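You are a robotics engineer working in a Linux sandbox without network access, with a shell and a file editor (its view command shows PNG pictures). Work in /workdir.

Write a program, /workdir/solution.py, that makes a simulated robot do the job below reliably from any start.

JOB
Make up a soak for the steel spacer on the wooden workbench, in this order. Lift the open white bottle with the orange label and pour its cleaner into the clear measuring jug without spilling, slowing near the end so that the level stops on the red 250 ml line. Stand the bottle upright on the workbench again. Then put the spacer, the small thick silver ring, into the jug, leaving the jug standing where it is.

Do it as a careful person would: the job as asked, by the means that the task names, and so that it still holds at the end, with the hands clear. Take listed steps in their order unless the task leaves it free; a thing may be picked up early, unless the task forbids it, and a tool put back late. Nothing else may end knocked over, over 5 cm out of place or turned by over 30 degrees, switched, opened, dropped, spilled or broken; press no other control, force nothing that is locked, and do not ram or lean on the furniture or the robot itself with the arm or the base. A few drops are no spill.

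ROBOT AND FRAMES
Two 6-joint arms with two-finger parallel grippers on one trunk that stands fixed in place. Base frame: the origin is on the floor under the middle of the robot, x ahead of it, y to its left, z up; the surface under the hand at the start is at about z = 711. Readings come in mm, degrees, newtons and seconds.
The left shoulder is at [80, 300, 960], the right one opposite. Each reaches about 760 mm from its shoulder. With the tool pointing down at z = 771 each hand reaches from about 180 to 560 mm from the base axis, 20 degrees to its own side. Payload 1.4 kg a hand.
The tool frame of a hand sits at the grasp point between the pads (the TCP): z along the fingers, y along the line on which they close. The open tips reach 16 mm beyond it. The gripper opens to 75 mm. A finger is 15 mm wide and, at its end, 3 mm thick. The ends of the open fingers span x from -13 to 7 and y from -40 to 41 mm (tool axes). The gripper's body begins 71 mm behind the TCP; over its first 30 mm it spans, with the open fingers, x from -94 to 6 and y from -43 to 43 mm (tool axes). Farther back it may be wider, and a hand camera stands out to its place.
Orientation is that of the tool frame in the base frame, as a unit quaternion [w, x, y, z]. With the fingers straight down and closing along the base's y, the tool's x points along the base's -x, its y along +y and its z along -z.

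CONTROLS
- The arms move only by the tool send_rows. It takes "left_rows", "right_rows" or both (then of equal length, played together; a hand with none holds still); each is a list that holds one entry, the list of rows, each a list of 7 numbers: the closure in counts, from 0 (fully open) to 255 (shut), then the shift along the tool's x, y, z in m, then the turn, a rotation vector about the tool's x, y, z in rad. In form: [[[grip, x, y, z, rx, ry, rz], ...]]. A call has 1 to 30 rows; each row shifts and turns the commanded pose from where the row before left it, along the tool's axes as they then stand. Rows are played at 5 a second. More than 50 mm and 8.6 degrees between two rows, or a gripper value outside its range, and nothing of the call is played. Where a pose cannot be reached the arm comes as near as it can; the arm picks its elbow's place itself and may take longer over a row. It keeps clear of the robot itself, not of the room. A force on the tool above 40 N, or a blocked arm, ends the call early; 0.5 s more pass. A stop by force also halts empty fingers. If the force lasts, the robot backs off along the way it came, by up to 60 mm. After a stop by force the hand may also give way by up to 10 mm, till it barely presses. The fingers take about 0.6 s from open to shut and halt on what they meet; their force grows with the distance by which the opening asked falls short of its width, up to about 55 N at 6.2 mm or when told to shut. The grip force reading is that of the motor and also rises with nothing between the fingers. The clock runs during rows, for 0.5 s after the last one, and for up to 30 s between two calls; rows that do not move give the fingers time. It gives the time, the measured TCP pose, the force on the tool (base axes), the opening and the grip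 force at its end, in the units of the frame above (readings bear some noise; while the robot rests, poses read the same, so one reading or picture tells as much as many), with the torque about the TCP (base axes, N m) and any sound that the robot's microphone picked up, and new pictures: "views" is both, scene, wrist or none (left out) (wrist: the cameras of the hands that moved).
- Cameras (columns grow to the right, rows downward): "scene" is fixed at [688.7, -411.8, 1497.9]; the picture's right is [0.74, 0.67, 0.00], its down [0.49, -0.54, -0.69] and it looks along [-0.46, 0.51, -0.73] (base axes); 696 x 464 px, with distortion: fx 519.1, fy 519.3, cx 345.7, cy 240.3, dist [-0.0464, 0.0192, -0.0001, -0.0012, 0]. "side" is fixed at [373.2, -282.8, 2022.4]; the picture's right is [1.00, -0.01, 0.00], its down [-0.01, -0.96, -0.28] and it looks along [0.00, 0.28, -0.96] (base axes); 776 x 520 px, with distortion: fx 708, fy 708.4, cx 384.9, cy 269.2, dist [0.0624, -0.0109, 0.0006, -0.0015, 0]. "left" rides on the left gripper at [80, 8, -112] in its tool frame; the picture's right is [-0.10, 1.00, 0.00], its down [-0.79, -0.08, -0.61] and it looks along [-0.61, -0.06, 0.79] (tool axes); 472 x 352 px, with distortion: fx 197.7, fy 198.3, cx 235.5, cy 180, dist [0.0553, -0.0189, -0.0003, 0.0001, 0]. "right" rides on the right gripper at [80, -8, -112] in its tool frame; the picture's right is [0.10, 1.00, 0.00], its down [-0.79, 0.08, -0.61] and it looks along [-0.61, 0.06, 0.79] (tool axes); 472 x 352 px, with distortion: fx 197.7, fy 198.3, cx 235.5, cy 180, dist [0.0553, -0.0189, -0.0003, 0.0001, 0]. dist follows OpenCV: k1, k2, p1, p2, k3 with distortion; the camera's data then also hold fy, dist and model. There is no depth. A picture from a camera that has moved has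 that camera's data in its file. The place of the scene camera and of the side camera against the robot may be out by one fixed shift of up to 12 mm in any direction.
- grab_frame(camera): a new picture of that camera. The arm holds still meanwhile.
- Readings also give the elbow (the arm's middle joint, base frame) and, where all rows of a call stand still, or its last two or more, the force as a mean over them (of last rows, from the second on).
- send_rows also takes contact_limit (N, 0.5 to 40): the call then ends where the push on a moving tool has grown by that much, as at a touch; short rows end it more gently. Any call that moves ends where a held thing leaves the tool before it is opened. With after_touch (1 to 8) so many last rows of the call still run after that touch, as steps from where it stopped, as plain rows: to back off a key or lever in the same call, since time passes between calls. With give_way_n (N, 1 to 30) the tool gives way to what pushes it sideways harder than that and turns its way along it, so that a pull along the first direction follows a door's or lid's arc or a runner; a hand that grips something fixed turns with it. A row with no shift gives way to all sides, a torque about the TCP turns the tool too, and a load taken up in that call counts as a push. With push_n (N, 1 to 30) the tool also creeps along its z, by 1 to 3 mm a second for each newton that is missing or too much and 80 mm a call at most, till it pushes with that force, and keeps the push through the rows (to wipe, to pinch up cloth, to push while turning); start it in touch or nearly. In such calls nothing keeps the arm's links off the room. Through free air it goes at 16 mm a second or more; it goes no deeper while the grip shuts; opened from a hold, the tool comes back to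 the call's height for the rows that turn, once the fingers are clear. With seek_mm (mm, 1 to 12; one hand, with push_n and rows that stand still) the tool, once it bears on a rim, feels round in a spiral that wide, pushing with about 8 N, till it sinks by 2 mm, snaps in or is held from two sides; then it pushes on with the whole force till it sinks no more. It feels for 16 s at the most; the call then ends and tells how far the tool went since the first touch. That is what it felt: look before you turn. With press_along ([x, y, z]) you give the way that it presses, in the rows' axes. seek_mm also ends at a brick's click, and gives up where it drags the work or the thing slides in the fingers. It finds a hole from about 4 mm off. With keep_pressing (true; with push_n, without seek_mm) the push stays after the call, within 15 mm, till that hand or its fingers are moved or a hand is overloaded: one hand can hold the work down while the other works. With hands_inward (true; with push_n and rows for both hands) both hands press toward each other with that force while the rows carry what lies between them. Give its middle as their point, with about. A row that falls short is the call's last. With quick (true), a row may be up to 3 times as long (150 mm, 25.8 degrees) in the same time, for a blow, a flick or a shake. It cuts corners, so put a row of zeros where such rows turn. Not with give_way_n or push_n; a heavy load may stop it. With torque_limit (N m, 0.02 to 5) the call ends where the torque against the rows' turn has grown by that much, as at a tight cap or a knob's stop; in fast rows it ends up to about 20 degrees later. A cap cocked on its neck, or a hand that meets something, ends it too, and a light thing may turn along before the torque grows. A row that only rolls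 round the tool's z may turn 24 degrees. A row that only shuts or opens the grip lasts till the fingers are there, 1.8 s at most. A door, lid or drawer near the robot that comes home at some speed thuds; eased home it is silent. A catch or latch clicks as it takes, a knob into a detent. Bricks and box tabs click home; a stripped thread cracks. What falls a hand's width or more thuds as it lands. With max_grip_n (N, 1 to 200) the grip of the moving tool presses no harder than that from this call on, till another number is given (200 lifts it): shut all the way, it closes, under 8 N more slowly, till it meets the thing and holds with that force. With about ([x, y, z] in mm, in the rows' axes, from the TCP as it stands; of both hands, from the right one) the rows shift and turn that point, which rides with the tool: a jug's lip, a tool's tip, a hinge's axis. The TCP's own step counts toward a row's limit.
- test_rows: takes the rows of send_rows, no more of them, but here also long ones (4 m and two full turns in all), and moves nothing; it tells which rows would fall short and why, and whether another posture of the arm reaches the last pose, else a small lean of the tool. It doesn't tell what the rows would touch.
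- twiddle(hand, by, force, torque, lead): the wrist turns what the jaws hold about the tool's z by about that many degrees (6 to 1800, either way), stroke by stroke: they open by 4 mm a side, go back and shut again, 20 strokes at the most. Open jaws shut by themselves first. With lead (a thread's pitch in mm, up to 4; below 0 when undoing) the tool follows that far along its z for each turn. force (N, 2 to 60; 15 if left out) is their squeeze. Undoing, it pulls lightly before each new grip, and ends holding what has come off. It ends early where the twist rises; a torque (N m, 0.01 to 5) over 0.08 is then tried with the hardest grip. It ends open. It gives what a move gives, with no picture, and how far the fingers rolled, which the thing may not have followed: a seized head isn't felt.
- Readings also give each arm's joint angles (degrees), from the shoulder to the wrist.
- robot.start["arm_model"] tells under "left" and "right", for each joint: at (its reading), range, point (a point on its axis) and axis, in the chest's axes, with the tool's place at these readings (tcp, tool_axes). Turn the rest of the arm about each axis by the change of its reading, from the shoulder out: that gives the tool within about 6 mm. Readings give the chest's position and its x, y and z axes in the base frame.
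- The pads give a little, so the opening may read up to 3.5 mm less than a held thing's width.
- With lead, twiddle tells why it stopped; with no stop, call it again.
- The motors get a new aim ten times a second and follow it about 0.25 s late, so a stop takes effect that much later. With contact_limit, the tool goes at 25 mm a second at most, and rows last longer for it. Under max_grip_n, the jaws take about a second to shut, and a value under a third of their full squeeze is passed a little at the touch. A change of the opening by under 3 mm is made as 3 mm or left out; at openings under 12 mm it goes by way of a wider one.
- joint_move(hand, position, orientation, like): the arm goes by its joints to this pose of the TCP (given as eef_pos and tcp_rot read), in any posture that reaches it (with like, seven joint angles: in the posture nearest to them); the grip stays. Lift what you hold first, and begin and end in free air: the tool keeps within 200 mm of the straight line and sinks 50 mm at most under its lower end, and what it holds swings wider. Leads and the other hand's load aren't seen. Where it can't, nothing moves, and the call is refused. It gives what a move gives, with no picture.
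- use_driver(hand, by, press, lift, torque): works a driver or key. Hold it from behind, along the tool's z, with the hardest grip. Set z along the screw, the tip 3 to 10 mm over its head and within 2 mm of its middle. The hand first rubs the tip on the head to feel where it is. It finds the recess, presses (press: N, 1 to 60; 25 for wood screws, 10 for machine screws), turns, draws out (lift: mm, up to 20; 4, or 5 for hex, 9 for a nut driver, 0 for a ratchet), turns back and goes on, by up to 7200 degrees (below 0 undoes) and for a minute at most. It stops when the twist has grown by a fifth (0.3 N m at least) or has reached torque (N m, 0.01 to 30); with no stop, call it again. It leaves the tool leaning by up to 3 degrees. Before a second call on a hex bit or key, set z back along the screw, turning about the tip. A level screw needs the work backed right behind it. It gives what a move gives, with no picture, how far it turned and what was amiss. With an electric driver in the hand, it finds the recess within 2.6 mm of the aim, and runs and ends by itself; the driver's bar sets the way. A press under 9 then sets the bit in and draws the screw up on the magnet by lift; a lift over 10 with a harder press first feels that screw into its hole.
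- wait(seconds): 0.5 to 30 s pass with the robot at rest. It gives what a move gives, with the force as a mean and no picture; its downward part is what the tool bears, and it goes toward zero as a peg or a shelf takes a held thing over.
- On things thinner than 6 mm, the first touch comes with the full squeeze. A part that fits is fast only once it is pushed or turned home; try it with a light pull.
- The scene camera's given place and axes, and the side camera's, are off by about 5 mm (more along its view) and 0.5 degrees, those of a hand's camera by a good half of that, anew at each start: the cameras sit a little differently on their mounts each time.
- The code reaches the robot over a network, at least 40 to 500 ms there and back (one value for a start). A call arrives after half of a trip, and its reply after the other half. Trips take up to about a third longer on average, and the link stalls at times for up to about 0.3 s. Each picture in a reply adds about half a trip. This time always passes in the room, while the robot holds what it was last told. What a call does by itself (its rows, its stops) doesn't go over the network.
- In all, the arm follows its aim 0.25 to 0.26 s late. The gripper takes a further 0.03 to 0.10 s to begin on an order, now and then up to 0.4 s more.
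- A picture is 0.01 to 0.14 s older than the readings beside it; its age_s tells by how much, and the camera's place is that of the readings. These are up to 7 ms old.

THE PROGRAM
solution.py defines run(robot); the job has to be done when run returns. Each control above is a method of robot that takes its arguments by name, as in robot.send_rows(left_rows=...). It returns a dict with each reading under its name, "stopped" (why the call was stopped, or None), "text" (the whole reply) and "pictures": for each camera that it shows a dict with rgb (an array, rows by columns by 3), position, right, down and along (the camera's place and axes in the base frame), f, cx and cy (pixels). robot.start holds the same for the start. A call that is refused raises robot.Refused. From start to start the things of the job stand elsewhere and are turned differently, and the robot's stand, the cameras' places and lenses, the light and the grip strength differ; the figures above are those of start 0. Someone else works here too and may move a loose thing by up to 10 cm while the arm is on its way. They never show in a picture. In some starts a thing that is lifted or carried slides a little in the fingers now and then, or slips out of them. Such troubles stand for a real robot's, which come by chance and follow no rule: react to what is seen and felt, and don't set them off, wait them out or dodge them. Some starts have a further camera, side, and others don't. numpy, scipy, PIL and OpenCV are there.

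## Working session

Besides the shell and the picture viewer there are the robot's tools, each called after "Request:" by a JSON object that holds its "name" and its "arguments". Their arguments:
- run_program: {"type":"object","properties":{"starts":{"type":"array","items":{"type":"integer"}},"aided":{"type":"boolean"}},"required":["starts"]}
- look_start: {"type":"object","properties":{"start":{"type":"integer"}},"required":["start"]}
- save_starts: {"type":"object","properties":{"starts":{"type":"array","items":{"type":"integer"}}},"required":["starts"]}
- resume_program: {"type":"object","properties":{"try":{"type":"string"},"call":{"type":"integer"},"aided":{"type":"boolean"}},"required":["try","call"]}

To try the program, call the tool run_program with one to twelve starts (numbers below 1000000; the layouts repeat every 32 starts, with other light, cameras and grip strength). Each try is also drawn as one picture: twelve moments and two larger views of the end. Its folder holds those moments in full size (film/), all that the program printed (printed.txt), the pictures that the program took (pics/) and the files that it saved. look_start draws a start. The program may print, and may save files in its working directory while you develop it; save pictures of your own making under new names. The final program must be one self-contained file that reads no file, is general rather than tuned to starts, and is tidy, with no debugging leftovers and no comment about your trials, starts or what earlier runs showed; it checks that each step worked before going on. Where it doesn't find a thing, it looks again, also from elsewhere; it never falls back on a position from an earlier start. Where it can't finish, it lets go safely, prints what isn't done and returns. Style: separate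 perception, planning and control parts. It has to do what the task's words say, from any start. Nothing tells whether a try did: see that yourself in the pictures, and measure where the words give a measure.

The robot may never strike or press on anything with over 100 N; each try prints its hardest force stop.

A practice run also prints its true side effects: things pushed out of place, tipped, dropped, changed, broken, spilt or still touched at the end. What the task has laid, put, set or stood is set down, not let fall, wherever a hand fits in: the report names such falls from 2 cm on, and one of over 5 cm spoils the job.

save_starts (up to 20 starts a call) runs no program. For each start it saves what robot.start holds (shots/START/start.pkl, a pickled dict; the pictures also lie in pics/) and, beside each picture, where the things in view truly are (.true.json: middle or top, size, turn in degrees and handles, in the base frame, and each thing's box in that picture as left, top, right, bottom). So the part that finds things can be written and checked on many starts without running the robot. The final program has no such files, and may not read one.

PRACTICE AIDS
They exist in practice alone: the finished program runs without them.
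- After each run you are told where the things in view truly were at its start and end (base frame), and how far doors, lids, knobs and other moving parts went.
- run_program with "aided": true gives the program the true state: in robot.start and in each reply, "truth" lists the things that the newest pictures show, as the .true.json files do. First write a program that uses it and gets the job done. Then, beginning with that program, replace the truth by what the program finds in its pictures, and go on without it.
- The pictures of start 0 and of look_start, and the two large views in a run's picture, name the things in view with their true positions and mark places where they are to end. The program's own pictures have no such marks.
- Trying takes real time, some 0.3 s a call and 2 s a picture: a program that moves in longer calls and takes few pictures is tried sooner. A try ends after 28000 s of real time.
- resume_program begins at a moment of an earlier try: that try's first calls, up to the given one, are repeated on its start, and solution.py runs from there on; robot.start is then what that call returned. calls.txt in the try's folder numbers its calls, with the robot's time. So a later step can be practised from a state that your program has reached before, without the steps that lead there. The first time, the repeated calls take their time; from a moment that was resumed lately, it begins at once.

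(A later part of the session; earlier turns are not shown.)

```bash
cd /workdir; ls; ls dev dev/src; cat dev/build.sh; wc -l dev/src/*; cat dev/src/a_geo.py
```

```text
dev
pics
runs
shots
solution.py
start0
v
dev:
build.sh
calib.py
common.py
data.py
e1.py
e2.py
e3.py
e4.py
e5.py
fitshape.py
jugavg.py
kin.py
mk.sh
reach.py
sh.npy
shim.py
src
t1.py
t10.py
t11.py
t2.py
t3.py
t4.py
t5.py
t6.py
t7.py
t8.py
t9.py
vis0.py

dev/src:
a_geo.py
b_see.py
c_plan.py
d_arm.py
e_job.py
#!/bin/bash
cd /workdir/dev; cat src/a_geo.py src/b_see.py src/c_plan.py src/d_arm.py src/e_job.py shim.py > ../solution.py; python -c "import ast;ast.parse(open('../solution.py').read())"
  155 dev/src/a_geo.py
  569 dev/src/b_see.py
  161 dev/src/c_plan.py
  136 dev/src/d_arm.py
  244 dev/src/e_job.py
 1265 total
"""Pour 250 ml of cleaner into the jug, stand the bottle up again and put the spacer into the jug.

Lengths are in mm, angles in degrees and poses are 4 x 4 matrices in the robot's base frame.
The file has four parts: geometry, perception, planning and control.
"""
import cv2
import numpy as np
from numpy.linalg import inv, norm
from scipy.spatial.transform import Rotation


class Trouble(Exception):
    """A step could not be done."""


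# ======================================================================================
# Geometry and arm kinematics
# ======================================================================================

def shift(x=0.0, y=0.0, z=0.0):
    pose = np.eye(4)
    pose[:3, 3] = x, y, z
    return pose


def turn(x=0.0, y=0.0, z=0.0):
    """Rotation by the rotation vector (x, y, z)."""
    pose = np.eye(4)
    pose[:3, :3] = cv2.Rodrigues(np.radians([x, y, z]))[0]
    return pose


def twist(v):
    return shift(*v[:3]) @ turn(*v[3:])


def untwist(pose):
    return np.r_[pose[:3, 3], np.degrees(Rotation.from_matrix(pose[:3, :3]).as_rotvec())]


def apply(pose, points):
    return points @ pose[:3, :3].T + pose[:3, 3]


def apply_each(poses, points):
    return points @ poses[:, :3, :3].swapaxes(1, 2) + poses[:, None, :3, 3]


def box(low, high):
    return np.array([[x, y, z] for x in (low[0], high[0]) for y in (low[1], high[1]) for z in (low[2], high[2])], float)


def unit(v):
    return v / (norm(v, axis=-1, keepdims=True) + 1e-9)


def heading(v):
    return float(np.degrees(np.arctan2(v[1], v[0])))


def wrap(angle, period=360.0):
    return (angle + period / 2) % period - period / 2


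def tilt_of(pose):
    return float(np.degrees(np.arccos(np.clip(pose[2, 2], -1, 1))))


def tool_pose(position, azimuth, pitch):
    """The fingers head along azimuth, point pitch below level and close along a level line."""
    return shift(*position) @ turn(z=azimuth) @ turn(y=pitch + 90)


def blend(a, b, share):
    step = untwist(inv(a) @ b)
    return a @ twist(step * share)


def distance(a, b):
    """Shift and turn between two poses."""
    step = untwist(inv(a) @ b)
    return norm(step[:3]), norm(step[3:])


class Chain:
    """Kinematics of one arm: base turn, three parallel hinges, wrist yaw and wrist roll."""
    UPPER, FORE, WRIST, HAND, HAND_OFFSET, SHOULDER_OFFSET, ELBOW_BEND = 264.0, 252.3, 74.0, 166.0, 44.3, 20.0, -13.76
    LOW = np.array([-140, -80, 10, -80, -80, -110])
    HIGH = np.array([140, 110, 168, 80, 80, 110])

    def __init__(self, side):
        self.base = np.array([60.0, 300.0 if side == "left" else -300.0, 960.0])

    def radial(self, point):
        return heading(np.asarray(point)[:2] - self.base[:2])

    def joints(self, pose):
        """Joint angles for a tool pose; NaN where it is out of reach."""
        x_axis, z_axis = pose[:3, 0], pose[:3, 2]
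        wrist = pose[:3, 3] - self.HAND * z_axis - self.HAND_OFFSET * x_axis - self.base
        swing = np.arctan2(wrist[1], wrist[0])
        out = np.array([np.cos(swing), np.sin(swing), 0])
        yaw = np.arcsin(np.clip(z_axis @ [-out[1], out[0], 0], -1, 1))
        slope = np.arctan2(z_axis @ out, z_axis[2]) % (2 * np.pi)
        r = np.hypot(*wrist[:2]) - self.SHOULDER_OFFSET - self.WRIST * np.sin(slope)
        z = wrist[2] - self.WRIST * np.cos(slope)
        cos_elbow = (r * r + z * z - self.UPPER ** 2 - self.FORE ** 2) / (2 * self.UPPER * self.FORE)
        if abs(cos_elbow) >= 1:
            return np.full(6, np.nan)
        bend = np.arccos(cos_elbow)
        shoulder = np.arctan2(r, z) - np.arctan2(self.FORE * np.sin(bend), self.UPPER + self.FORE * cos_elbow)
        elbow = bend - np.radians(self.ELBOW_BEND)
        unrolled = np.cos(slope) * out - [0, 0, np.sin(slope)]
        roll = np.arctan2(x_axis @ np.cross(z_axis, unrolled), x_axis @ unrolled)
        return np.degrees([swing, shoulder, elbow, slope - shoulder - elbow, yaw, roll])

    def frames(self, q):
        """The frame of each joint, and last that of the tool."""
        steps = [shift(*self.base) @ turn(z=q[0]),
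                 shift(x=self.SHOULDER_OFFSET) @ turn(y=q[1]),
                 shift(z=self.UPPER) @ turn(y=q[2] + self.ELBOW_BEND),
                 shift(z=self.FORE) @ turn(y=q[3] - self.ELBOW_BEND),
                 shift(z=self.WRIST) @ turn(x=-q[4]),
                 turn(z=q[5]),
                 shift(self.HAND_OFFSET, 0, self.HAND)]
        frames = steps[:1]
        for step in steps[1:]:
            frames.append(frames[-1] @ step)
        return frames

    def margin(self, pose):
        """How far the nearest joint stays from its limit."""
        q = self.joints(pose)
        return -99.0 if np.isnan(q[0]) else float(np.minimum(q - self.LOW, self.HIGH - q).min())

    @staticmethod
    def hand_blocks(opening):
        """The corners of blocks that hold the hand's body, its camera and its fingers, in the tool frame."""
        half = opening / 2
        fingers = [np.r_[box([-8, side * half, 16], [7, side * (half + 4), 0]),
                         box([-70, side * half, -55], [7, side * (half + 26), -55])] for side in (-1, 1)]
        return [box([-95, -45, -115], [8, 45, -68]), box([0, -22, -130], [98, 22, -95])] + fingers

    def blocks(self, pose, opening):
        """The corners of blocks that hold the whole arm."""
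        frames = self.frames(self.joints(pose))
        links = [apply(frames[i], box([-48, -42, -40], [48, 42, length + 35]))
                 for i, length in ((1, self.UPPER), (2, self.FORE), (3, self.WRIST), (4, 30))]
        return links + [apply(pose, corners) for corners in self.hand_blocks(opening)]

    def weight_torques(self, q, point):
        """Joint torques (N m) from a weight of one newton that hangs at a point."""
        axes = [(0, 0, 1), (0, 1, 0), (0, 1, 0), (0, 1, 0), (-1, 0, 0), (0, 0, 1)]
        return np.array([(f[:3, :3] @ a) @ np.cross(point - f[:3, 3], [0, 0, -1e-3])
                         for f, a in zip(self.frames(q), axes)])
```

```bash
cd /workdir; cat dev/src/b_see.py
```

```text
# ======================================================================================
# Perception
# ======================================================================================

BENCH = 711.0
RED, GREEN, BLUE, WARM, GREY, WHITE, ORANGE, CLEAR = range(8)


def ramp(value, low, high):
    return np.clip((value - low) / (high - low), 0, 1)


def level_off(value, half):
    value = np.maximum(value, 0)
    return value / (value + half)


def colour_step(a, b):
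    step = a[..., :3] - b[..., :3]
    return np.sqrt((step * step).sum(-1)) - 0.025


def light_step(a, b):
    return (a[..., GREEN] - b[..., GREEN]) / (a[..., GREEN] + b[..., GREEN] + 0.3)


def blueness(a):
    return ramp(a[..., WARM], 0.0, -0.15)


def woodiness(a):
    return ramp(abs(a[..., WARM] - 0.5), 0.3, 0.2) * ramp(a[..., GREEN], 0.25, 0.4)


# Each kind of edge: its contrast from the inner and outer colour, and how well these colours suit it.
EDGE_KINDS = {
    "white": (lambda i, o: level_off(colour_step(i, o), 0.12),
              lambda i, o: np.maximum(i[..., WHITE], i[..., ORANGE] * (1 - o[..., WHITE]))),
    "label": (lambda i, o: level_off(i[..., WARM] - o[..., WARM], 0.2),
              lambda i, o: o[..., WHITE] * (0.3 + 0.7 * i[..., ORANGE])),
    "hole": (lambda i, o: level_off(light_step(o, i), 0.08), lambda i, o: o[..., WHITE] * (1 - i[..., ORANGE])),
    "grey": (lambda i, o: level_off(colour_step(i, o), 0.12), lambda i, o: i[..., GREY]),
    "face": (lambda i, o: level_off(i[..., BLUE] - o[..., BLUE], 0.12), lambda i, o: i[..., WHITE]),
    "shade": (lambda i, o: level_off(light_step(o, i), 0.08), lambda i, o: 1 - o[..., GREY]),
    "glass": (lambda i, o: level_off(o[..., WARM] - i[..., WARM], 0.04),
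              lambda i, o: ramp(i[..., WARM], 0.15, 0.25) * (1 - o[..., ORANGE])),
    "dark": (lambda i, o: level_off(o[..., GREEN] - i[..., GREEN], 0.15), lambda i, o: ramp(light_step(o, i), 0.1, 0.3)),
    "liquid": (lambda i, o: level_off(o[..., RED] - i[..., RED], 0.1), lambda i, o: blueness(i)),
}


class Picture:
    """A camera picture with its lens model and colour maps that are balanced on the bench's wood."""
    WOOD = np.array([1.0, 0.81, 0.58])

    def __init__(self, data, fixed):
        self.fixed = fixed
        u, _, vt = np.linalg.svd(np.stack([data["right"], data["down"], data["along"]], 1))
        self.pose = shift(*data["position"])
        self.pose[:3, :3] = u @ vt
        self.focal = np.array([data["f"], data.get("fy", data["f"])])
        self.centre = np.array([data["cx"], data["cy"]])
        self.distortion = np.array(data.get("dist", np.zeros(5)))
        self.rgb = np.asarray(data["rgb"])
        self.size = np.array(self.rgb.shape[1::-1])
        self.maps = self._colour_maps()

    def _colour_maps(self):
        rgb = cv2.GaussianBlur(self.rgb.astype(np.float32), (0, 0), 0.6)
        sample = rgb[::4, ::4].reshape(-1, 3) + 1
        logs = np.log(sample)
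        warm, tint = logs[:, 0] - logs[:, 2], logs[:, 0] - logs[:, 1]
        wood = sample[(warm > 0.5) & (warm < 1.25) & (tint > 0.2 * warm) & (tint < 0.55 * warm) & (sample[:, 0] > 60)]
        rgb *= self.WOOD / (np.median(wood, 0) if len(wood) > 100 else 180 * self.WOOD)
        warm = np.log((rgb[..., RED] + 0.06) / (rgb[..., BLUE] + 0.06))
        grey = ramp(abs(warm - 0.03), 0.42, 0.24)
        white = grey * ramp(rgb[..., GREEN], 0.25, 0.45)
        clear = np.pad(np.ones(np.array(warm.shape) - 4, np.float32), 2)
        return np.dstack([rgb, warm, grey, white, ramp(warm, 0.65, 0.9), clear]).astype(np.float32)

    def project(self, points):
        """Pixels of points that are given in the camera's frame."""
        depth = np.maximum(points[..., 2], 5)
        x, y = np.clip(points[..., 0] / depth, -2, 2), np.clip(points[..., 1] / depth, -2, 2)
        k1, k2, p1, p2, k3 = self.distortion
        r = np.minimum(x * x + y * y, 2.6)
        gain = 1 + r * (k1 + r * (k2 + r * k3))
        return np.stack([x * gain + 2 * p1 * x * y + p2 * (r + 2 * x * x),
                         y * gain + 2 * p2 * x * y + p1 * (r + 2 * y * y)], -1) * self.focal + self.centre

    def nearest(self, pixels):
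        column, row = np.moveaxis(np.clip(pixels + 0.5, 0, self.size - 1).astype(np.int32), -1, 0)
        return self.maps[row, column]

    def between(self, pixels):
        pixels = pixels.astype(np.float32)
        return cv2.remap(self.maps, pixels, None, cv2.INTER_LINEAR, borderMode=cv2.BORDER_REPLICATE)

    def hide(self, points, margin=2):
        """Mark the outline of these points (base frame) as covered by the robot."""
        points = apply(inv(self.pose), points)
        if points[:, 2].min() < 20:
            return
        corners = cv2.convexHull(self.project(points).round().astype(np.int32))
        covered = cv2.fillConvexPoly(np.zeros(self.maps.shape[:2], np.uint8), corners, 1)
        self.maps[cv2.polylines(covered, [corners], True, 1, 2 * margin) > 0, CLEAR] = 0

    def outline(self, edges, seen):
        """Pixels and outward normals of edges whose frame lies at `seen` in the camera's frame."""
        points = apply(seen, edges.points)
        pixels = self.project(points)
        along = unit(self.project(points + 0.2 * edges.tangents @ seen[:3, :3].T) - pixels)
        normals = along[:, ::-1] * [1, -1]
        outward = self.project(points + 0.2 * edges.outward @ seen[:3, :3].T) - pixels
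        return pixels, normals * np.sign((normals * outward).sum(-1, keepdims=True))

    def find_edges(self, edges, seen, reach):
        """Search along each normal; gives the found pixels, normals, strengths and which are in view."""
        pixels, normals = self.outline(edges, seen)
        steps = np.arange(-reach - 2.5, reach + 2.6, 0.5)
        colours = self.between(pixels[:, None] + normals[:, None] * steps[:, None])
        steps = steps[5:-5]
        contrast, suits = np.zeros((2, len(pixels), len(steps)))
        for kind, rows in edges.kinds():
            c = colours[rows]
            contrast[rows] = EDGE_KINDS[kind][0](c[:, 3:-7], c[:, 7:-3])
            suits[rows] = EDGE_KINDS[kind][1](c[:, :-10], c[:, 10:])
        clear = (colours[:, :-10, CLEAR] > 0.9) & (colours[:, 10:, CLEAR] > 0.9)
        left, middle, right = contrast[:, :-2], contrast[:, 1:-1], contrast[:, 2:]
        strength = middle * (suits * clear)[:, 1:-1] * (middle >= left) * (middle >= right)
        best = np.arange(len(pixels)), (strength * np.exp(-(steps[1:-1] / reach) ** 2)).argmax(1)
        fine = 0.25 * (left - right)[best] / np.minimum((left - 2 * middle + right)[best], -1e-6)
        found = pixels + normals * (steps[1:-1][best[1]] + np.clip(fine, -0.25, 0.25))[:, None]
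        return found, normals, strength[best], clear[:, len(steps) // 2]


class Edges:
    """Points on a thing's visible edges, each with a tangent, an outward direction and a kind."""

    def __init__(self, *parts):
        self.points, self.tangents, self.outward = (
            np.concatenate([np.broadcast_to(part[i], part[0].shape) for part in parts]).astype(float) for i in range(3))
        self.kind = np.concatenate([np.broadcast_to(part[3], len(part[0])) for part in parts])

    def kinds(self):
        return [(kind, self.kind == kind) for kind in np.unique(self.kind)]


class Loft:
    """An upright body, given by the half axes a and b of its rounded sections at heights z."""

    def __init__(self, z, a, b=None, squareness=2.0):
        self.z, self.a, self.b = np.array(z, float), a, a if b is None else b
        self.squareness = np.broadcast_to(squareness, len(z))

    def section(self, z):
        return [np.interp(z, self.z, values) for values in (self.a, self.b, self.squareness)]

    def surface(self, z, angle):
        z, angle = np.broadcast_arrays(z, np.radians(angle))
        a, b, power = self.section(z)
        cos, sin = np.cos(angle), np.sin(angle)
        radius = (abs(cos) ** power + abs(sin) ** power) ** (-1 / power)
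        return np.stack([a * radius * cos, b * radius * sin, z], -1)

    def directions(self, z, angle):
        """Unit vectors round the body, up along it and out of it."""
        around = unit(self.surface(z, angle + 1) - self.surface(z, angle - 1))
        up = unit(self.surface(z + 1, angle) - self.surface(z - 1, angle))
        return around, up, unit(np.cross(around, up))

    def covers(self, points, eye):
        """Whether the line of sight through each point passes through the body."""
        span = max(self.z[-1], 2 * max(self.a))
        line = points[:, None] + unit(points - eye)[:, None] * (span * np.linspace(-1, 1, 41) ** 3)[:, None]
        a, b, power = self.section(line[..., 2])
        inside = abs(line[..., 0] / a) ** power + abs(line[..., 1] / b) ** power < 1
        return (inside & (line[..., 2] > self.z[0]) & (line[..., 2] < self.z[-1])).any(1)

    def flanks(self, eye, kind, step):
        """Where the side turns away from the eye."""
        z, angle = np.meshgrid(np.arange(self.z[0] + step / 2, self.z[-1], step), np.linspace(0, 360, 49), indexing="ij")
        facing = ((self.surface(z, angle) - eye) * self.directions(z, angle)[2]).sum(-1)
        grid, crossings = np.stack([z, angle], -1), []
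        for a, b in ((np.s_[:, :-1], np.s_[:, 1:]), (np.s_[:-1], np.s_[1:])):
            change = facing[a] * facing[b] < 0
            share = facing[a][change] / (facing[a] - facing[b])[change]
            crossings.append(grid[a][change] + share[:, None] * (grid[b] - grid[a])[change])
        z, angle = np.concatenate(crossings).T
        points, out = self.surface(z, angle), self.directions(z, angle)[2]
        free = ~self.covers(points + 1.5 * out, eye)
        return points[free], unit(np.cross(out, points - eye))[free], out[free], kind

    def ring(self, eye, z, kind, count, inner_kind=None):
        """A section's edge: of `kind` where it is the outline, else of `inner_kind` or left out."""
        angle = np.arange(count) * 360 / count
        points, around = self.surface(z, angle), self.directions(z, angle)[0]
        out = unit(np.cross(around, points - eye))
        middle = [0, 0, self.z.mean() if inner_kind is None else z]
        out *= np.sign((out * (points - middle)).sum(-1, keepdims=True))
        kinds = np.where(self.covers(points + 1.5 * out, eye), inner_kind or "", kind)
        keep = kinds != ""
        return points[keep], around[keep], out[keep], kinds[keep]


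class Bottle(Loft):
    """The bottle: x is its long axis and its front label faces -y."""
    TOP = 233.5
    YAWS = range(0, 360, 30)
    LABELS = ((-90, 58.4, 22.5, 145), (90, 51.6, 24, 127))

    def __init__(self):
        super().__init__([0, 3, 8, 20, 154, 164, 174, 184, 194, 204, 214, 222, 228, self.TOP],
                         [46.5, 48.5, 50, 50, 50, 48.3, 43.6, 37.6, 31.6, 25.4, 19.3, 16.8, 16.5, 16.5],
                         [27.5, 29.8, 31, 31, 31, 30.2, 27.5, 24, 22.9, 22.3, 19, 16.9, 16.5, 16.5],
                         [2.55] * 6 + [2.5, 2.42, 2.32, 2.23, 2.13, 2.06, 2, 2])

    def edges(self, eye, detail=1.0):
        parts = [self.flanks(eye, "white", 4 / detail), self.ring(eye, 0, "white", int(36 * detail))]
        if eye[2] > self.TOP + 10:
            parts.append(self.ring(eye, self.TOP, "grey", int(36 * detail), "hole"))
        else:
            parts.append(self.ring(eye, self.TOP, "white", int(36 * detail)))
        across, upward = np.linspace(-0.9, 0.9, int(12 * detail)), np.linspace(0.03, 0.97, int(20 * detail))
        for middle, half, low, high in self.LABELS:
            for sign in (-1, 1):
                for z, angle, level in ((high if sign > 0 else low, middle + half * across, True),
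                                        (low + (high - low) * upward, middle + half * sign, False)):
                    points = self.surface(z, angle)
                    around, up, out = self.directions(z, angle)
                    shown = (out * unit(eye - points)).sum(-1) > 0.35
                    tangent, outward = (around, up) if level else (up, around)
                    parts.append((points[shown], tangent[shown], sign * outward[shown], "label"))
        return Edges(*parts)

    def patches(self, eye):
        near = heading(eye) + np.array([-45, 0, 45])
        core = Loft([0, 160, 205], [28, 28, 21])
        return [(core.surface(np.arange(40, 190, 20.0)[:, None], near).reshape(-1, 3),
                 lambda c: ramp(np.maximum(c[..., WHITE], c[..., ORANGE]).mean(1), 0.3, 0.8)),
                (core.surface(0, np.arange(0, 360, 30)) * 2.5, lambda c: ramp(woodiness(c).mean(1), 0.1, 0.35))]


class Jug(Loft):
    """The jug without its handle, which lies along +x."""
    TOP = 145.0
    YAWS = [0]
    HANDLE_REACH = 101.0

    def __init__(self):
        super().__init__([0, self.TOP], [47.5, 59.5])

    def edges(self, eye, detail=1.0):
        return Edges(self.flanks(eye, "glass", 5 / detail), self.ring(eye, self.TOP, "glass", int(60 * detail)),
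                     self.ring(eye, 1, "glass", int(60 * detail), "glass"))

    def patches(self, eye):
        return [(self.surface(3, np.arange(0, 360, 30)) * [0.6, 0.6, 1],
                 lambda c: np.maximum(ramp(abs(c[..., WARM] - 0.33), 0.2, 0.1) * ramp(c[..., GREEN], 0.3, 0.45),
                                      0.7 * ramp(c[..., BLUE], 0.85, 1.0)).mean(1)),
                (self.surface(0, np.arange(0, 360, 30)) * 1.3, lambda c: ramp(c[..., WARM], 0.15, 0.3).mean(1))]


class Pool(Loft):
    """The liquid in the jug, up to a level above the bench."""
    FLOOR, RADIUS, FLARE = 4.0, 45.5, 0.08
    YAWS = [0]

    def __init__(self, level):
        self.TOP = level
        super().__init__([self.FLOOR, level], [self.RADIUS, self.RADIUS + self.FLARE * (level - self.FLOOR)])

    def edges(self, eye, detail=1.0):
        near = heading(eye) + np.linspace(-65, 65, int(50 * detail))
        return Edges(self.flanks(eye, "liquid", min(1.0 / detail, (self.TOP - self.FLOOR) / 2)),
                     self.ring(eye, self.FLOOR, "liquid", int(120 * detail)),
                     self.ring(eye, self.TOP, "liquid", int(80 * detail)),
                     (self.surface(self.TOP, near), self.directions(self.TOP, near)[0], [0, 0, 1], "liquid"))

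    def volume(self):
        low, high = self.a
        return np.pi * (self.TOP - self.FLOOR) * (low * low + low * high + high * high) / 3000


class Spacer(Loft):
    TOP = 18.0
    YAWS = [0]
    BORE = Loft([0, TOP], [6.5, 6.5])

    def __init__(self):
        super().__init__([0, self.TOP], [17, 17])

    def edges(self, eye, detail=1.0):
        parts = [self.ring(eye, self.TOP, "face", int(40 * detail), "face"),
                 self.BORE.ring(eye, self.TOP, "hole", int(20 * detail), "hole")]
        if norm(eye[:2]) > 0.35 * eye[2]:
            parts += [self.flanks(eye, "shade", 5 / detail), self.ring(eye, 0, "shade", int(24 * detail))]
        return Edges(*parts)

    def patches(self, eye):
        angle = np.arange(0, 360, 30)
        return [(self.surface(0, angle) * 1.9, lambda c: ramp(woodiness(c).mean(1), 0.1, 0.8)),
                (self.surface(self.TOP, angle) * [0.7, 0.7, 1], lambda c: c[..., WHITE].mean(1))]


class Fingers:
    """The fingers' outline as their own camera sees it, in the plane x = 3 of the tool frame."""
    Z = [19.0, 12, 5, -5, -10, -20, -30, -45, -65]
    OUTER = [3.8, 5.6, 6.8, 8.9, 10.5, 14.5, 18.9, 25.3, 29]
    INNER = [1.5, -0.7, -2.7, -4.8, -5.6, -7.2, -8.8, -11.1, -15]

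    def __init__(self, opening):
        self.half = opening / 2

    def side(self, widths, z, sign):
        return np.stack([3 + 0 * z, sign * (self.half + np.interp(-z, -np.array(self.Z), widths)), z], -1)

    def edges(self, eye, detail=1.0):
        parts = []
        for sign in (-1, 1):
            for widths, z, out in ((self.OUTER, np.arange(14, -42, -2.0), 1), (self.INNER, np.arange(14, 3, -2.0), -1)):
                tangents = self.side(widths, z + 1, sign) - self.side(widths, z - 1, sign)
                parts.append((self.side(widths, z, sign), tangents, [0, out * sign, 0], "dark"))
            parts.append((np.tile([3, sign * (self.half + 2.6), 19.5], (4, 1)), [0, 1, 0], [0, 0, 1], "dark"))
        return Edges(*parts)

    def blocks(self):
        z = np.array(self.Z)
        fingers = [np.r_[self.side(self.OUTER, z, sign), self.side(self.INNER, z, sign) - [0, 2 * sign, 0]]
                   for sign in (-1, 1)]
        return fingers + [np.array([[3, y, z] for y in (-70, 70) for z in (-58, -110)])]


BOTTLE, JUG, SPACER = Bottle(), Jug(), Spacer()


def fit(pictures, shape, seen_at, sigma, reaches, start=None):
    """Fit the parameters of seen_at(x, picture), the shape's pose in each camera's frame, to the pictures.

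    sigma is each parameter's prior spread about zero. Gives the parameters and the share of the edges found.
    """
    sigma = np.array(sigma, float)
    x = np.zeros(len(sigma)) if start is None else np.array(start, float)
    for reach in reaches:
        edges = [shape.edges(inv(seen_at(x, p))[:3, 3]) for p in pictures]
        hits = [p.find_edges(e, seen_at(x, p), reach) for p, e in zip(pictures, edges)]
        found, normals, strength, in_view = (np.concatenate(part) for part in zip(*hits))

        def misses(x):
            pixels = np.concatenate([p.project(apply(seen_at(x, p), e.points)) for p, e in zip(pictures, edges)])
            return ((pixels - found) * normals).sum(-1)

        spread = max(0.3 * reach, 0.7)
        miss = misses(x)
        slopes = np.stack([(misses(x + 0.01 * step) - miss) / 0.01 for step in np.eye(len(x))], 1)
        change = np.zeros(len(x))
        for _ in range(5):
            weights = strength / (1 + ((miss + slopes @ change) / spread) ** 2) ** 2 / spread ** 2
            change = -np.linalg.solve(slopes.T @ (slopes * weights[:, None]) + np.diag(sigma ** -2),
                                      slopes.T @ (weights * miss) + x / sigma ** 2)
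        x = x + change
    return x, float((strength * (abs(misses(x)) < 1.2)).sum() / max(in_view.sum(), 0.5 * len(in_view), 1))


def match_patches(picture, shape, seen, moves):
    """How well the colours in and round the shape suit it, after each move (camera's frame) from `seen`."""
    score = np.ones(len(moves))
    for points, test in shape.patches(inv(seen)[:3, 3]):
        colours = picture.nearest(picture.project(apply_each(moves @ seen, points)))
        score *= test(colours) * ramp(colours[..., CLEAR].mean(1), 0.1, 0.5)
    return score


def match_edges(picture, shape, seen, moves):
    """How well the picture shows the shape's edges, after each move (camera's frame) from `seen`."""
    edges = shape.edges(inv(seen)[:3, 3], 0.45)
    gap = max(1.8, 3 * picture.focal[0] / seen[2, 3]) * picture.outline(edges, seen)[1]
    pixels = picture.project(apply_each(moves @ seen, edges.points))
    inner, outer = picture.nearest(pixels - gap), picture.nearest(pixels + gap)
    clear = inner[..., CLEAR] * outer[..., CLEAR]
    logs, weights = [], []
    for kind, rows in edges.kinds():
        contrast, suits = EDGE_KINDS[kind]
        i, o = inner[:, rows], outer[:, rows]
        logs.append(np.log(0.03 + np.where(clear[:, rows], contrast(i, o) * suits(i, o), 0.1).mean(1)))
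        weights.append(np.sqrt(rows.sum()))
    return np.exp(np.average(logs, 0, weights))


class BenchSearch:
    """Scores a shape at every place of the bench that the arms can reach."""
    CORNER, STEP, CELL, CELLS = np.array([250.0, -480.0]), 5.0, 16, (5, 12)

    @classmethod
    def scores(cls, picture, shape):
        """The best score at each place, and the yaw that gives it."""
        score, yaw_at = np.zeros((2, *cls.CELLS, cls.CELL ** 2))
        moves = np.tile(np.eye(4), (cls.CELL ** 2, 1, 1))
        moves[:, :3, 3] = cls.STEP * (np.indices((cls.CELL,) * 2).reshape(2, -1).T - cls.CELL // 2) @ picture.pose[:2, :3]
        for cell in np.ndindex(cls.CELLS):
            seen = inv(picture.pose) @ shift(*cls.CORNER + cls.STEP * cls.CELL * (np.array(cell) + 0.5), BENCH)
            colours = match_patches(picture, shape, seen, moves) * (seen[2, 3] > 100)
            likely = colours > 0.25
            if likely.any():
                edges = np.array([match_edges(picture, shape, seen @ turn(z=yaw), moves[likely]) for yaw in shape.YAWS])
                score[cell][likely] = colours[likely] * edges.max(0)
                yaw_at[cell][likely] = np.array(shape.YAWS)[edges.argmax(0)]
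        return [a.reshape(*cls.CELLS, cls.CELL, cls.CELL).swapaxes(1, 2).reshape(cls.CELLS[0] * cls.CELL, -1)
                for a in (score, yaw_at)]

    @classmethod
    def best(cls, pictures, shape, maps):
        """The pose that the pictures and their score maps agree on, and whether it stands out."""
        slack = [5 if picture.fixed else 19 for picture in pictures]
        spread = [cv2.dilate(score, np.ones((size, size))) * (1 if picture.fixed else 0.6)
                  for picture, size, (score, _) in zip(pictures, slack, maps)]
        total = sum(a ** 2 for a in spread)
        places = cls.CORNER + cls.STEP * np.moveaxis(np.indices(total.shape), 0, -1)
        peak = np.unravel_index(cv2.blur(total, (3, 3)).argmax(), total.shape)
        away = norm(places - places[peak], axis=-1)
        finds = []
        for picture, size, (score, yaw_at) in zip(pictures, slack, maps):
            index = np.unravel_index((score * (away < 4 * size + 5)).argmax(), score.shape)
            if score[index] > 0.2 and away[index] < 4 * size + 5:
                pose, quality = refine_on_bench(picture, shape, shift(*places[index], BENCH) @ turn(z=yaw_at[index]))
                finds.append((quality ** 2 * (1 if picture.fixed else 0.1), pose))
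        if not finds:
            return None, False
        weights = np.array([weight for weight, _ in finds]) + 1e-6
        pose = finds[weights.argmax()][1].copy()
        pose[:2, 3] = np.average([found[:2, 3] for _, found in finds], 0, weights)
        return pose, bool(total[peak] > 0.14 and total[peak] > 1.7 * total[away > 90].max())


def refine_on_bench(picture, shape, guess):
    """The place and yaw of a thing that stands on the bench near the guess."""
    def stands_at(x):
        return shift(x[0], x[1]) @ guess @ turn(z=x[2])

    def seen_at(x, picture):
        return inv(picture.pose @ twist(np.r_[0, 0, x[3], x[4:7]])) @ stands_at(x)

    sigma = [15, 15, 20 if len(shape.YAWS) > 1 else 0.01, 6] + ([0.01, 0.01, 0.5] if picture.fixed else [1, 1, 2])
    turns = (-15, 15, 165, 195) if len(shape.YAWS) > 1 else (0,)
    results = []
    for angle in turns:
        x, quality = fit([picture], shape, lambda x, p: seen_at(x + [0, 0, angle, 0, 0, 0, 0], p), sigma, (4, 3, 2, 2))
        results.append((stands_at(x + [0, 0, angle, 0, 0, 0, 0]), quality))
    return max(results, key=lambda result: result[1])


def locate(picture, shape, guess, mm, degrees):
    """A thing's pose as a hand camera sees it, which may be off the guess by about so many mm and degrees.

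    The pose holds in the frame of that arm's readings, so their errors drop out when the hand is sent there.
    """
    seen = inv(picture.pose) @ guess
    sweep = 2.5 * degrees + np.degrees(2 * mm / norm(seen[:3, 3] + seen[:3, 2] * shape.TOP / 2))
    angles = np.linspace(-sweep, sweep, 2 * int(sweep / 0.9) + 1)
    rolls = (-1.2 * degrees, 0, 1.2 * degrees) if degrees > 2 and shape.TOP > 50 else (0,)
    turns = np.stack(np.meshgrid(angles, angles, rolls), -1).reshape(-1, 3)
    moves = np.tile(np.eye(4), (len(turns), 1, 1))
    moves[:, :3, :3] = Rotation.from_rotvec(turns, degrees=True).as_matrix()
    scores = match_edges(picture, shape, seen, moves) * np.exp(-0.3 * (turns ** 2).sum(1) / sweep ** 2)

    def seen_at(x, picture):
        return turn(*x[:3]) @ seen @ shift(*x[3:6]) @ turn(z=x[6])

    sigma = [degrees] * 3 + [mm, mm, min(mm, 6), 2 * degrees if len(shape.YAWS) > 1 else 0.01]
    reaches = (6, 5, 4, 3, 2, 2) if shape.TOP > 50 else (4, 3, 3, 2)
    results = []
    for _ in range(3):
        start = turns[scores.argmax()]
        results.append(fit([picture], shape, seen_at, sigma, reaches, np.r_[start, 0, 0, 0, 0]))
        scores[norm((turns - start)[:, :2], axis=1) < 2] = 0
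    x, quality = max(results, key=lambda result: result[1])
    return picture.pose @ seen_at(x, picture), quality


def calibrate_mount(pictures, tools, opening):
    """How a hand camera truly sits on its mount, from the fingers that it sees."""
    mounts = {picture: inv(picture.pose) @ tool for picture, tool in zip(pictures, tools)}
    results = [fit(pictures, Fingers(opening), lambda x, p: inv(twist(x)) @ mounts[p], [3, 3, 3, 0.3, 0.3, 0.3],
                   (7, 5, 3, 2, 2), [side, 0, 0, 0, 0, 0]) for side in (-3, 0, 3)]
    x, quality = max(results, key=lambda result: result[1])
    return twist(x if quality > 0.25 else np.zeros(6)), quality


def locate_held(pictures, offsets, guess):
    """The carried bottle's pose from the fixed cameras, each of which sees things off by its offset."""
    shifts = 4.0 * (np.indices((15, 15, 11)).reshape(3, -1).T - [7, 7, 5])
    scores = np.zeros(len(shifts))
    for picture in pictures:
        moves = np.tile(np.eye(4), (len(shifts), 1, 1))
        moves[:, :3, 3] = shifts @ picture.pose[:3, :3]
        scores += match_edges(picture, BOTTLE, inv(picture.pose) @ offsets[picture] @ guess, moves)
    scores *= np.exp(-0.5 * ((shifts / [40, 40, 25]) ** 2).sum(1))
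    grip = apply(guess, np.array([0, 0, 130.0]))

    def lies_at(x):
        return shift(*grip) @ twist(x) @ shift(*-grip) @ guess

    results = []
    for _ in range(4):
        start = shifts[scores.argmax()]
        results.append(fit(pictures, BOTTLE, lambda x, p: inv(p.pose) @ offsets[p] @ lies_at(x), [12, 12, 4, 3, 3, 3],
                           (6, 4, 3, 2, 2), np.r_[start, 0, 0, 0]))
        scores[norm(shifts - start, axis=1) < 10] = 0
    x, quality = max(results, key=lambda result: result[1])
    return lies_at(x), quality


class Gauge:
    """Reads how much the jug holds, from a hand camera that rests beside it."""

    def __init__(self, picture, jug):
        self.seen = inv(picture.pose) @ jug
        self.level, self.locked = 0.0, False
        corners = picture.project(apply(self.seen, box([-65, -65, -12], [65, 65, 40])))
        low, high = np.clip([corners.min(0), corners.max(0)], 0, picture.size).astype(int)
        self.window = np.s_[low[1]:high[1], low[0]:high[0]]
        self.dry = picture.maps[self.window]
        self.pixel_area = (self.seen[2, 3] / picture.focal[0]) ** 2

    def wet_area(self, picture):
        """Square millimetres of the view that have turned from wood to liquid."""
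        now = picture.maps[self.window]
        wet = (blueness(now) > 0.5) & (self.dry[..., WARM] > 0.1) & (now[..., RED] < 0.75 * self.dry[..., RED])
        return cv2.morphologyEx(wet.astype(np.uint8), cv2.MORPH_OPEN, np.ones((3, 3))).sum() * self.pixel_area

    def _fit(self, picture, level, start, reaches):
        pool = Pool(level)

        def seen_at(x, _=None):
            stretch = np.diag([1, 1, 1 + x[6] / (level - pool.FLOOR), 1])
            return turn(*x[:3]) @ self.seen @ shift(*x[3:6]) @ shift(z=pool.FLOOR) @ stretch @ shift(z=-pool.FLOOR)

        x, quality = fit([picture], pool, seen_at, [3, 3, 3, 15, 15, 8, 5], reaches, np.r_[start, 0])
        return x[:6], max(level + x[6], pool.FLOOR + 2), quality

    def _search(self, picture):
        """Rough poses and levels that may suit the pool."""
        angles = np.linspace(-7, 7, 19)
        turns = np.stack(np.meshgrid(angles, angles, [0]), -1).reshape(-1, 3)
        moves = np.tile(np.eye(4), (len(turns), 1, 1))
        moves[:, :3, :3] = Rotation.from_rotvec(turns, degrees=True).as_matrix()
        tries = []
        for away in (-20, 0, 20):
            offset = away * unit(self.seen[:3, 3]) @ self.seen[:3, :3]
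            for level in range(8, 60, 4):
                scores = match_edges(picture, Pool(level), self.seen @ shift(*offset), moves)
                tries.append((scores.max(), np.r_[turns[scores.argmax()], offset], level))
        return [(start, level) for _, start, level in sorted(tries, key=lambda t: -t[0])[:3]]

    def read(self, picture, rise=0.0):
        """The level above the bench, or None where no whole pool shows."""
        for starts in ([(self.place, self.level + rise)] if self.locked else [], None):
            results = []
            for place, level in self._search(picture) if starts is None else starts:
                for reaches in ((5, 3), (2, 2)):
                    place, level, quality = self._fit(picture, level, place, reaches)
                results.append((quality, place, level))
            if results:
                self.quality, place, level = max(results, key=lambda result: result[0])
                if self.quality > 0.35 and level > Pool.FLOOR + 3:
                    self.place, self.level, self.locked = place, level, True
                    return level
        return None
```

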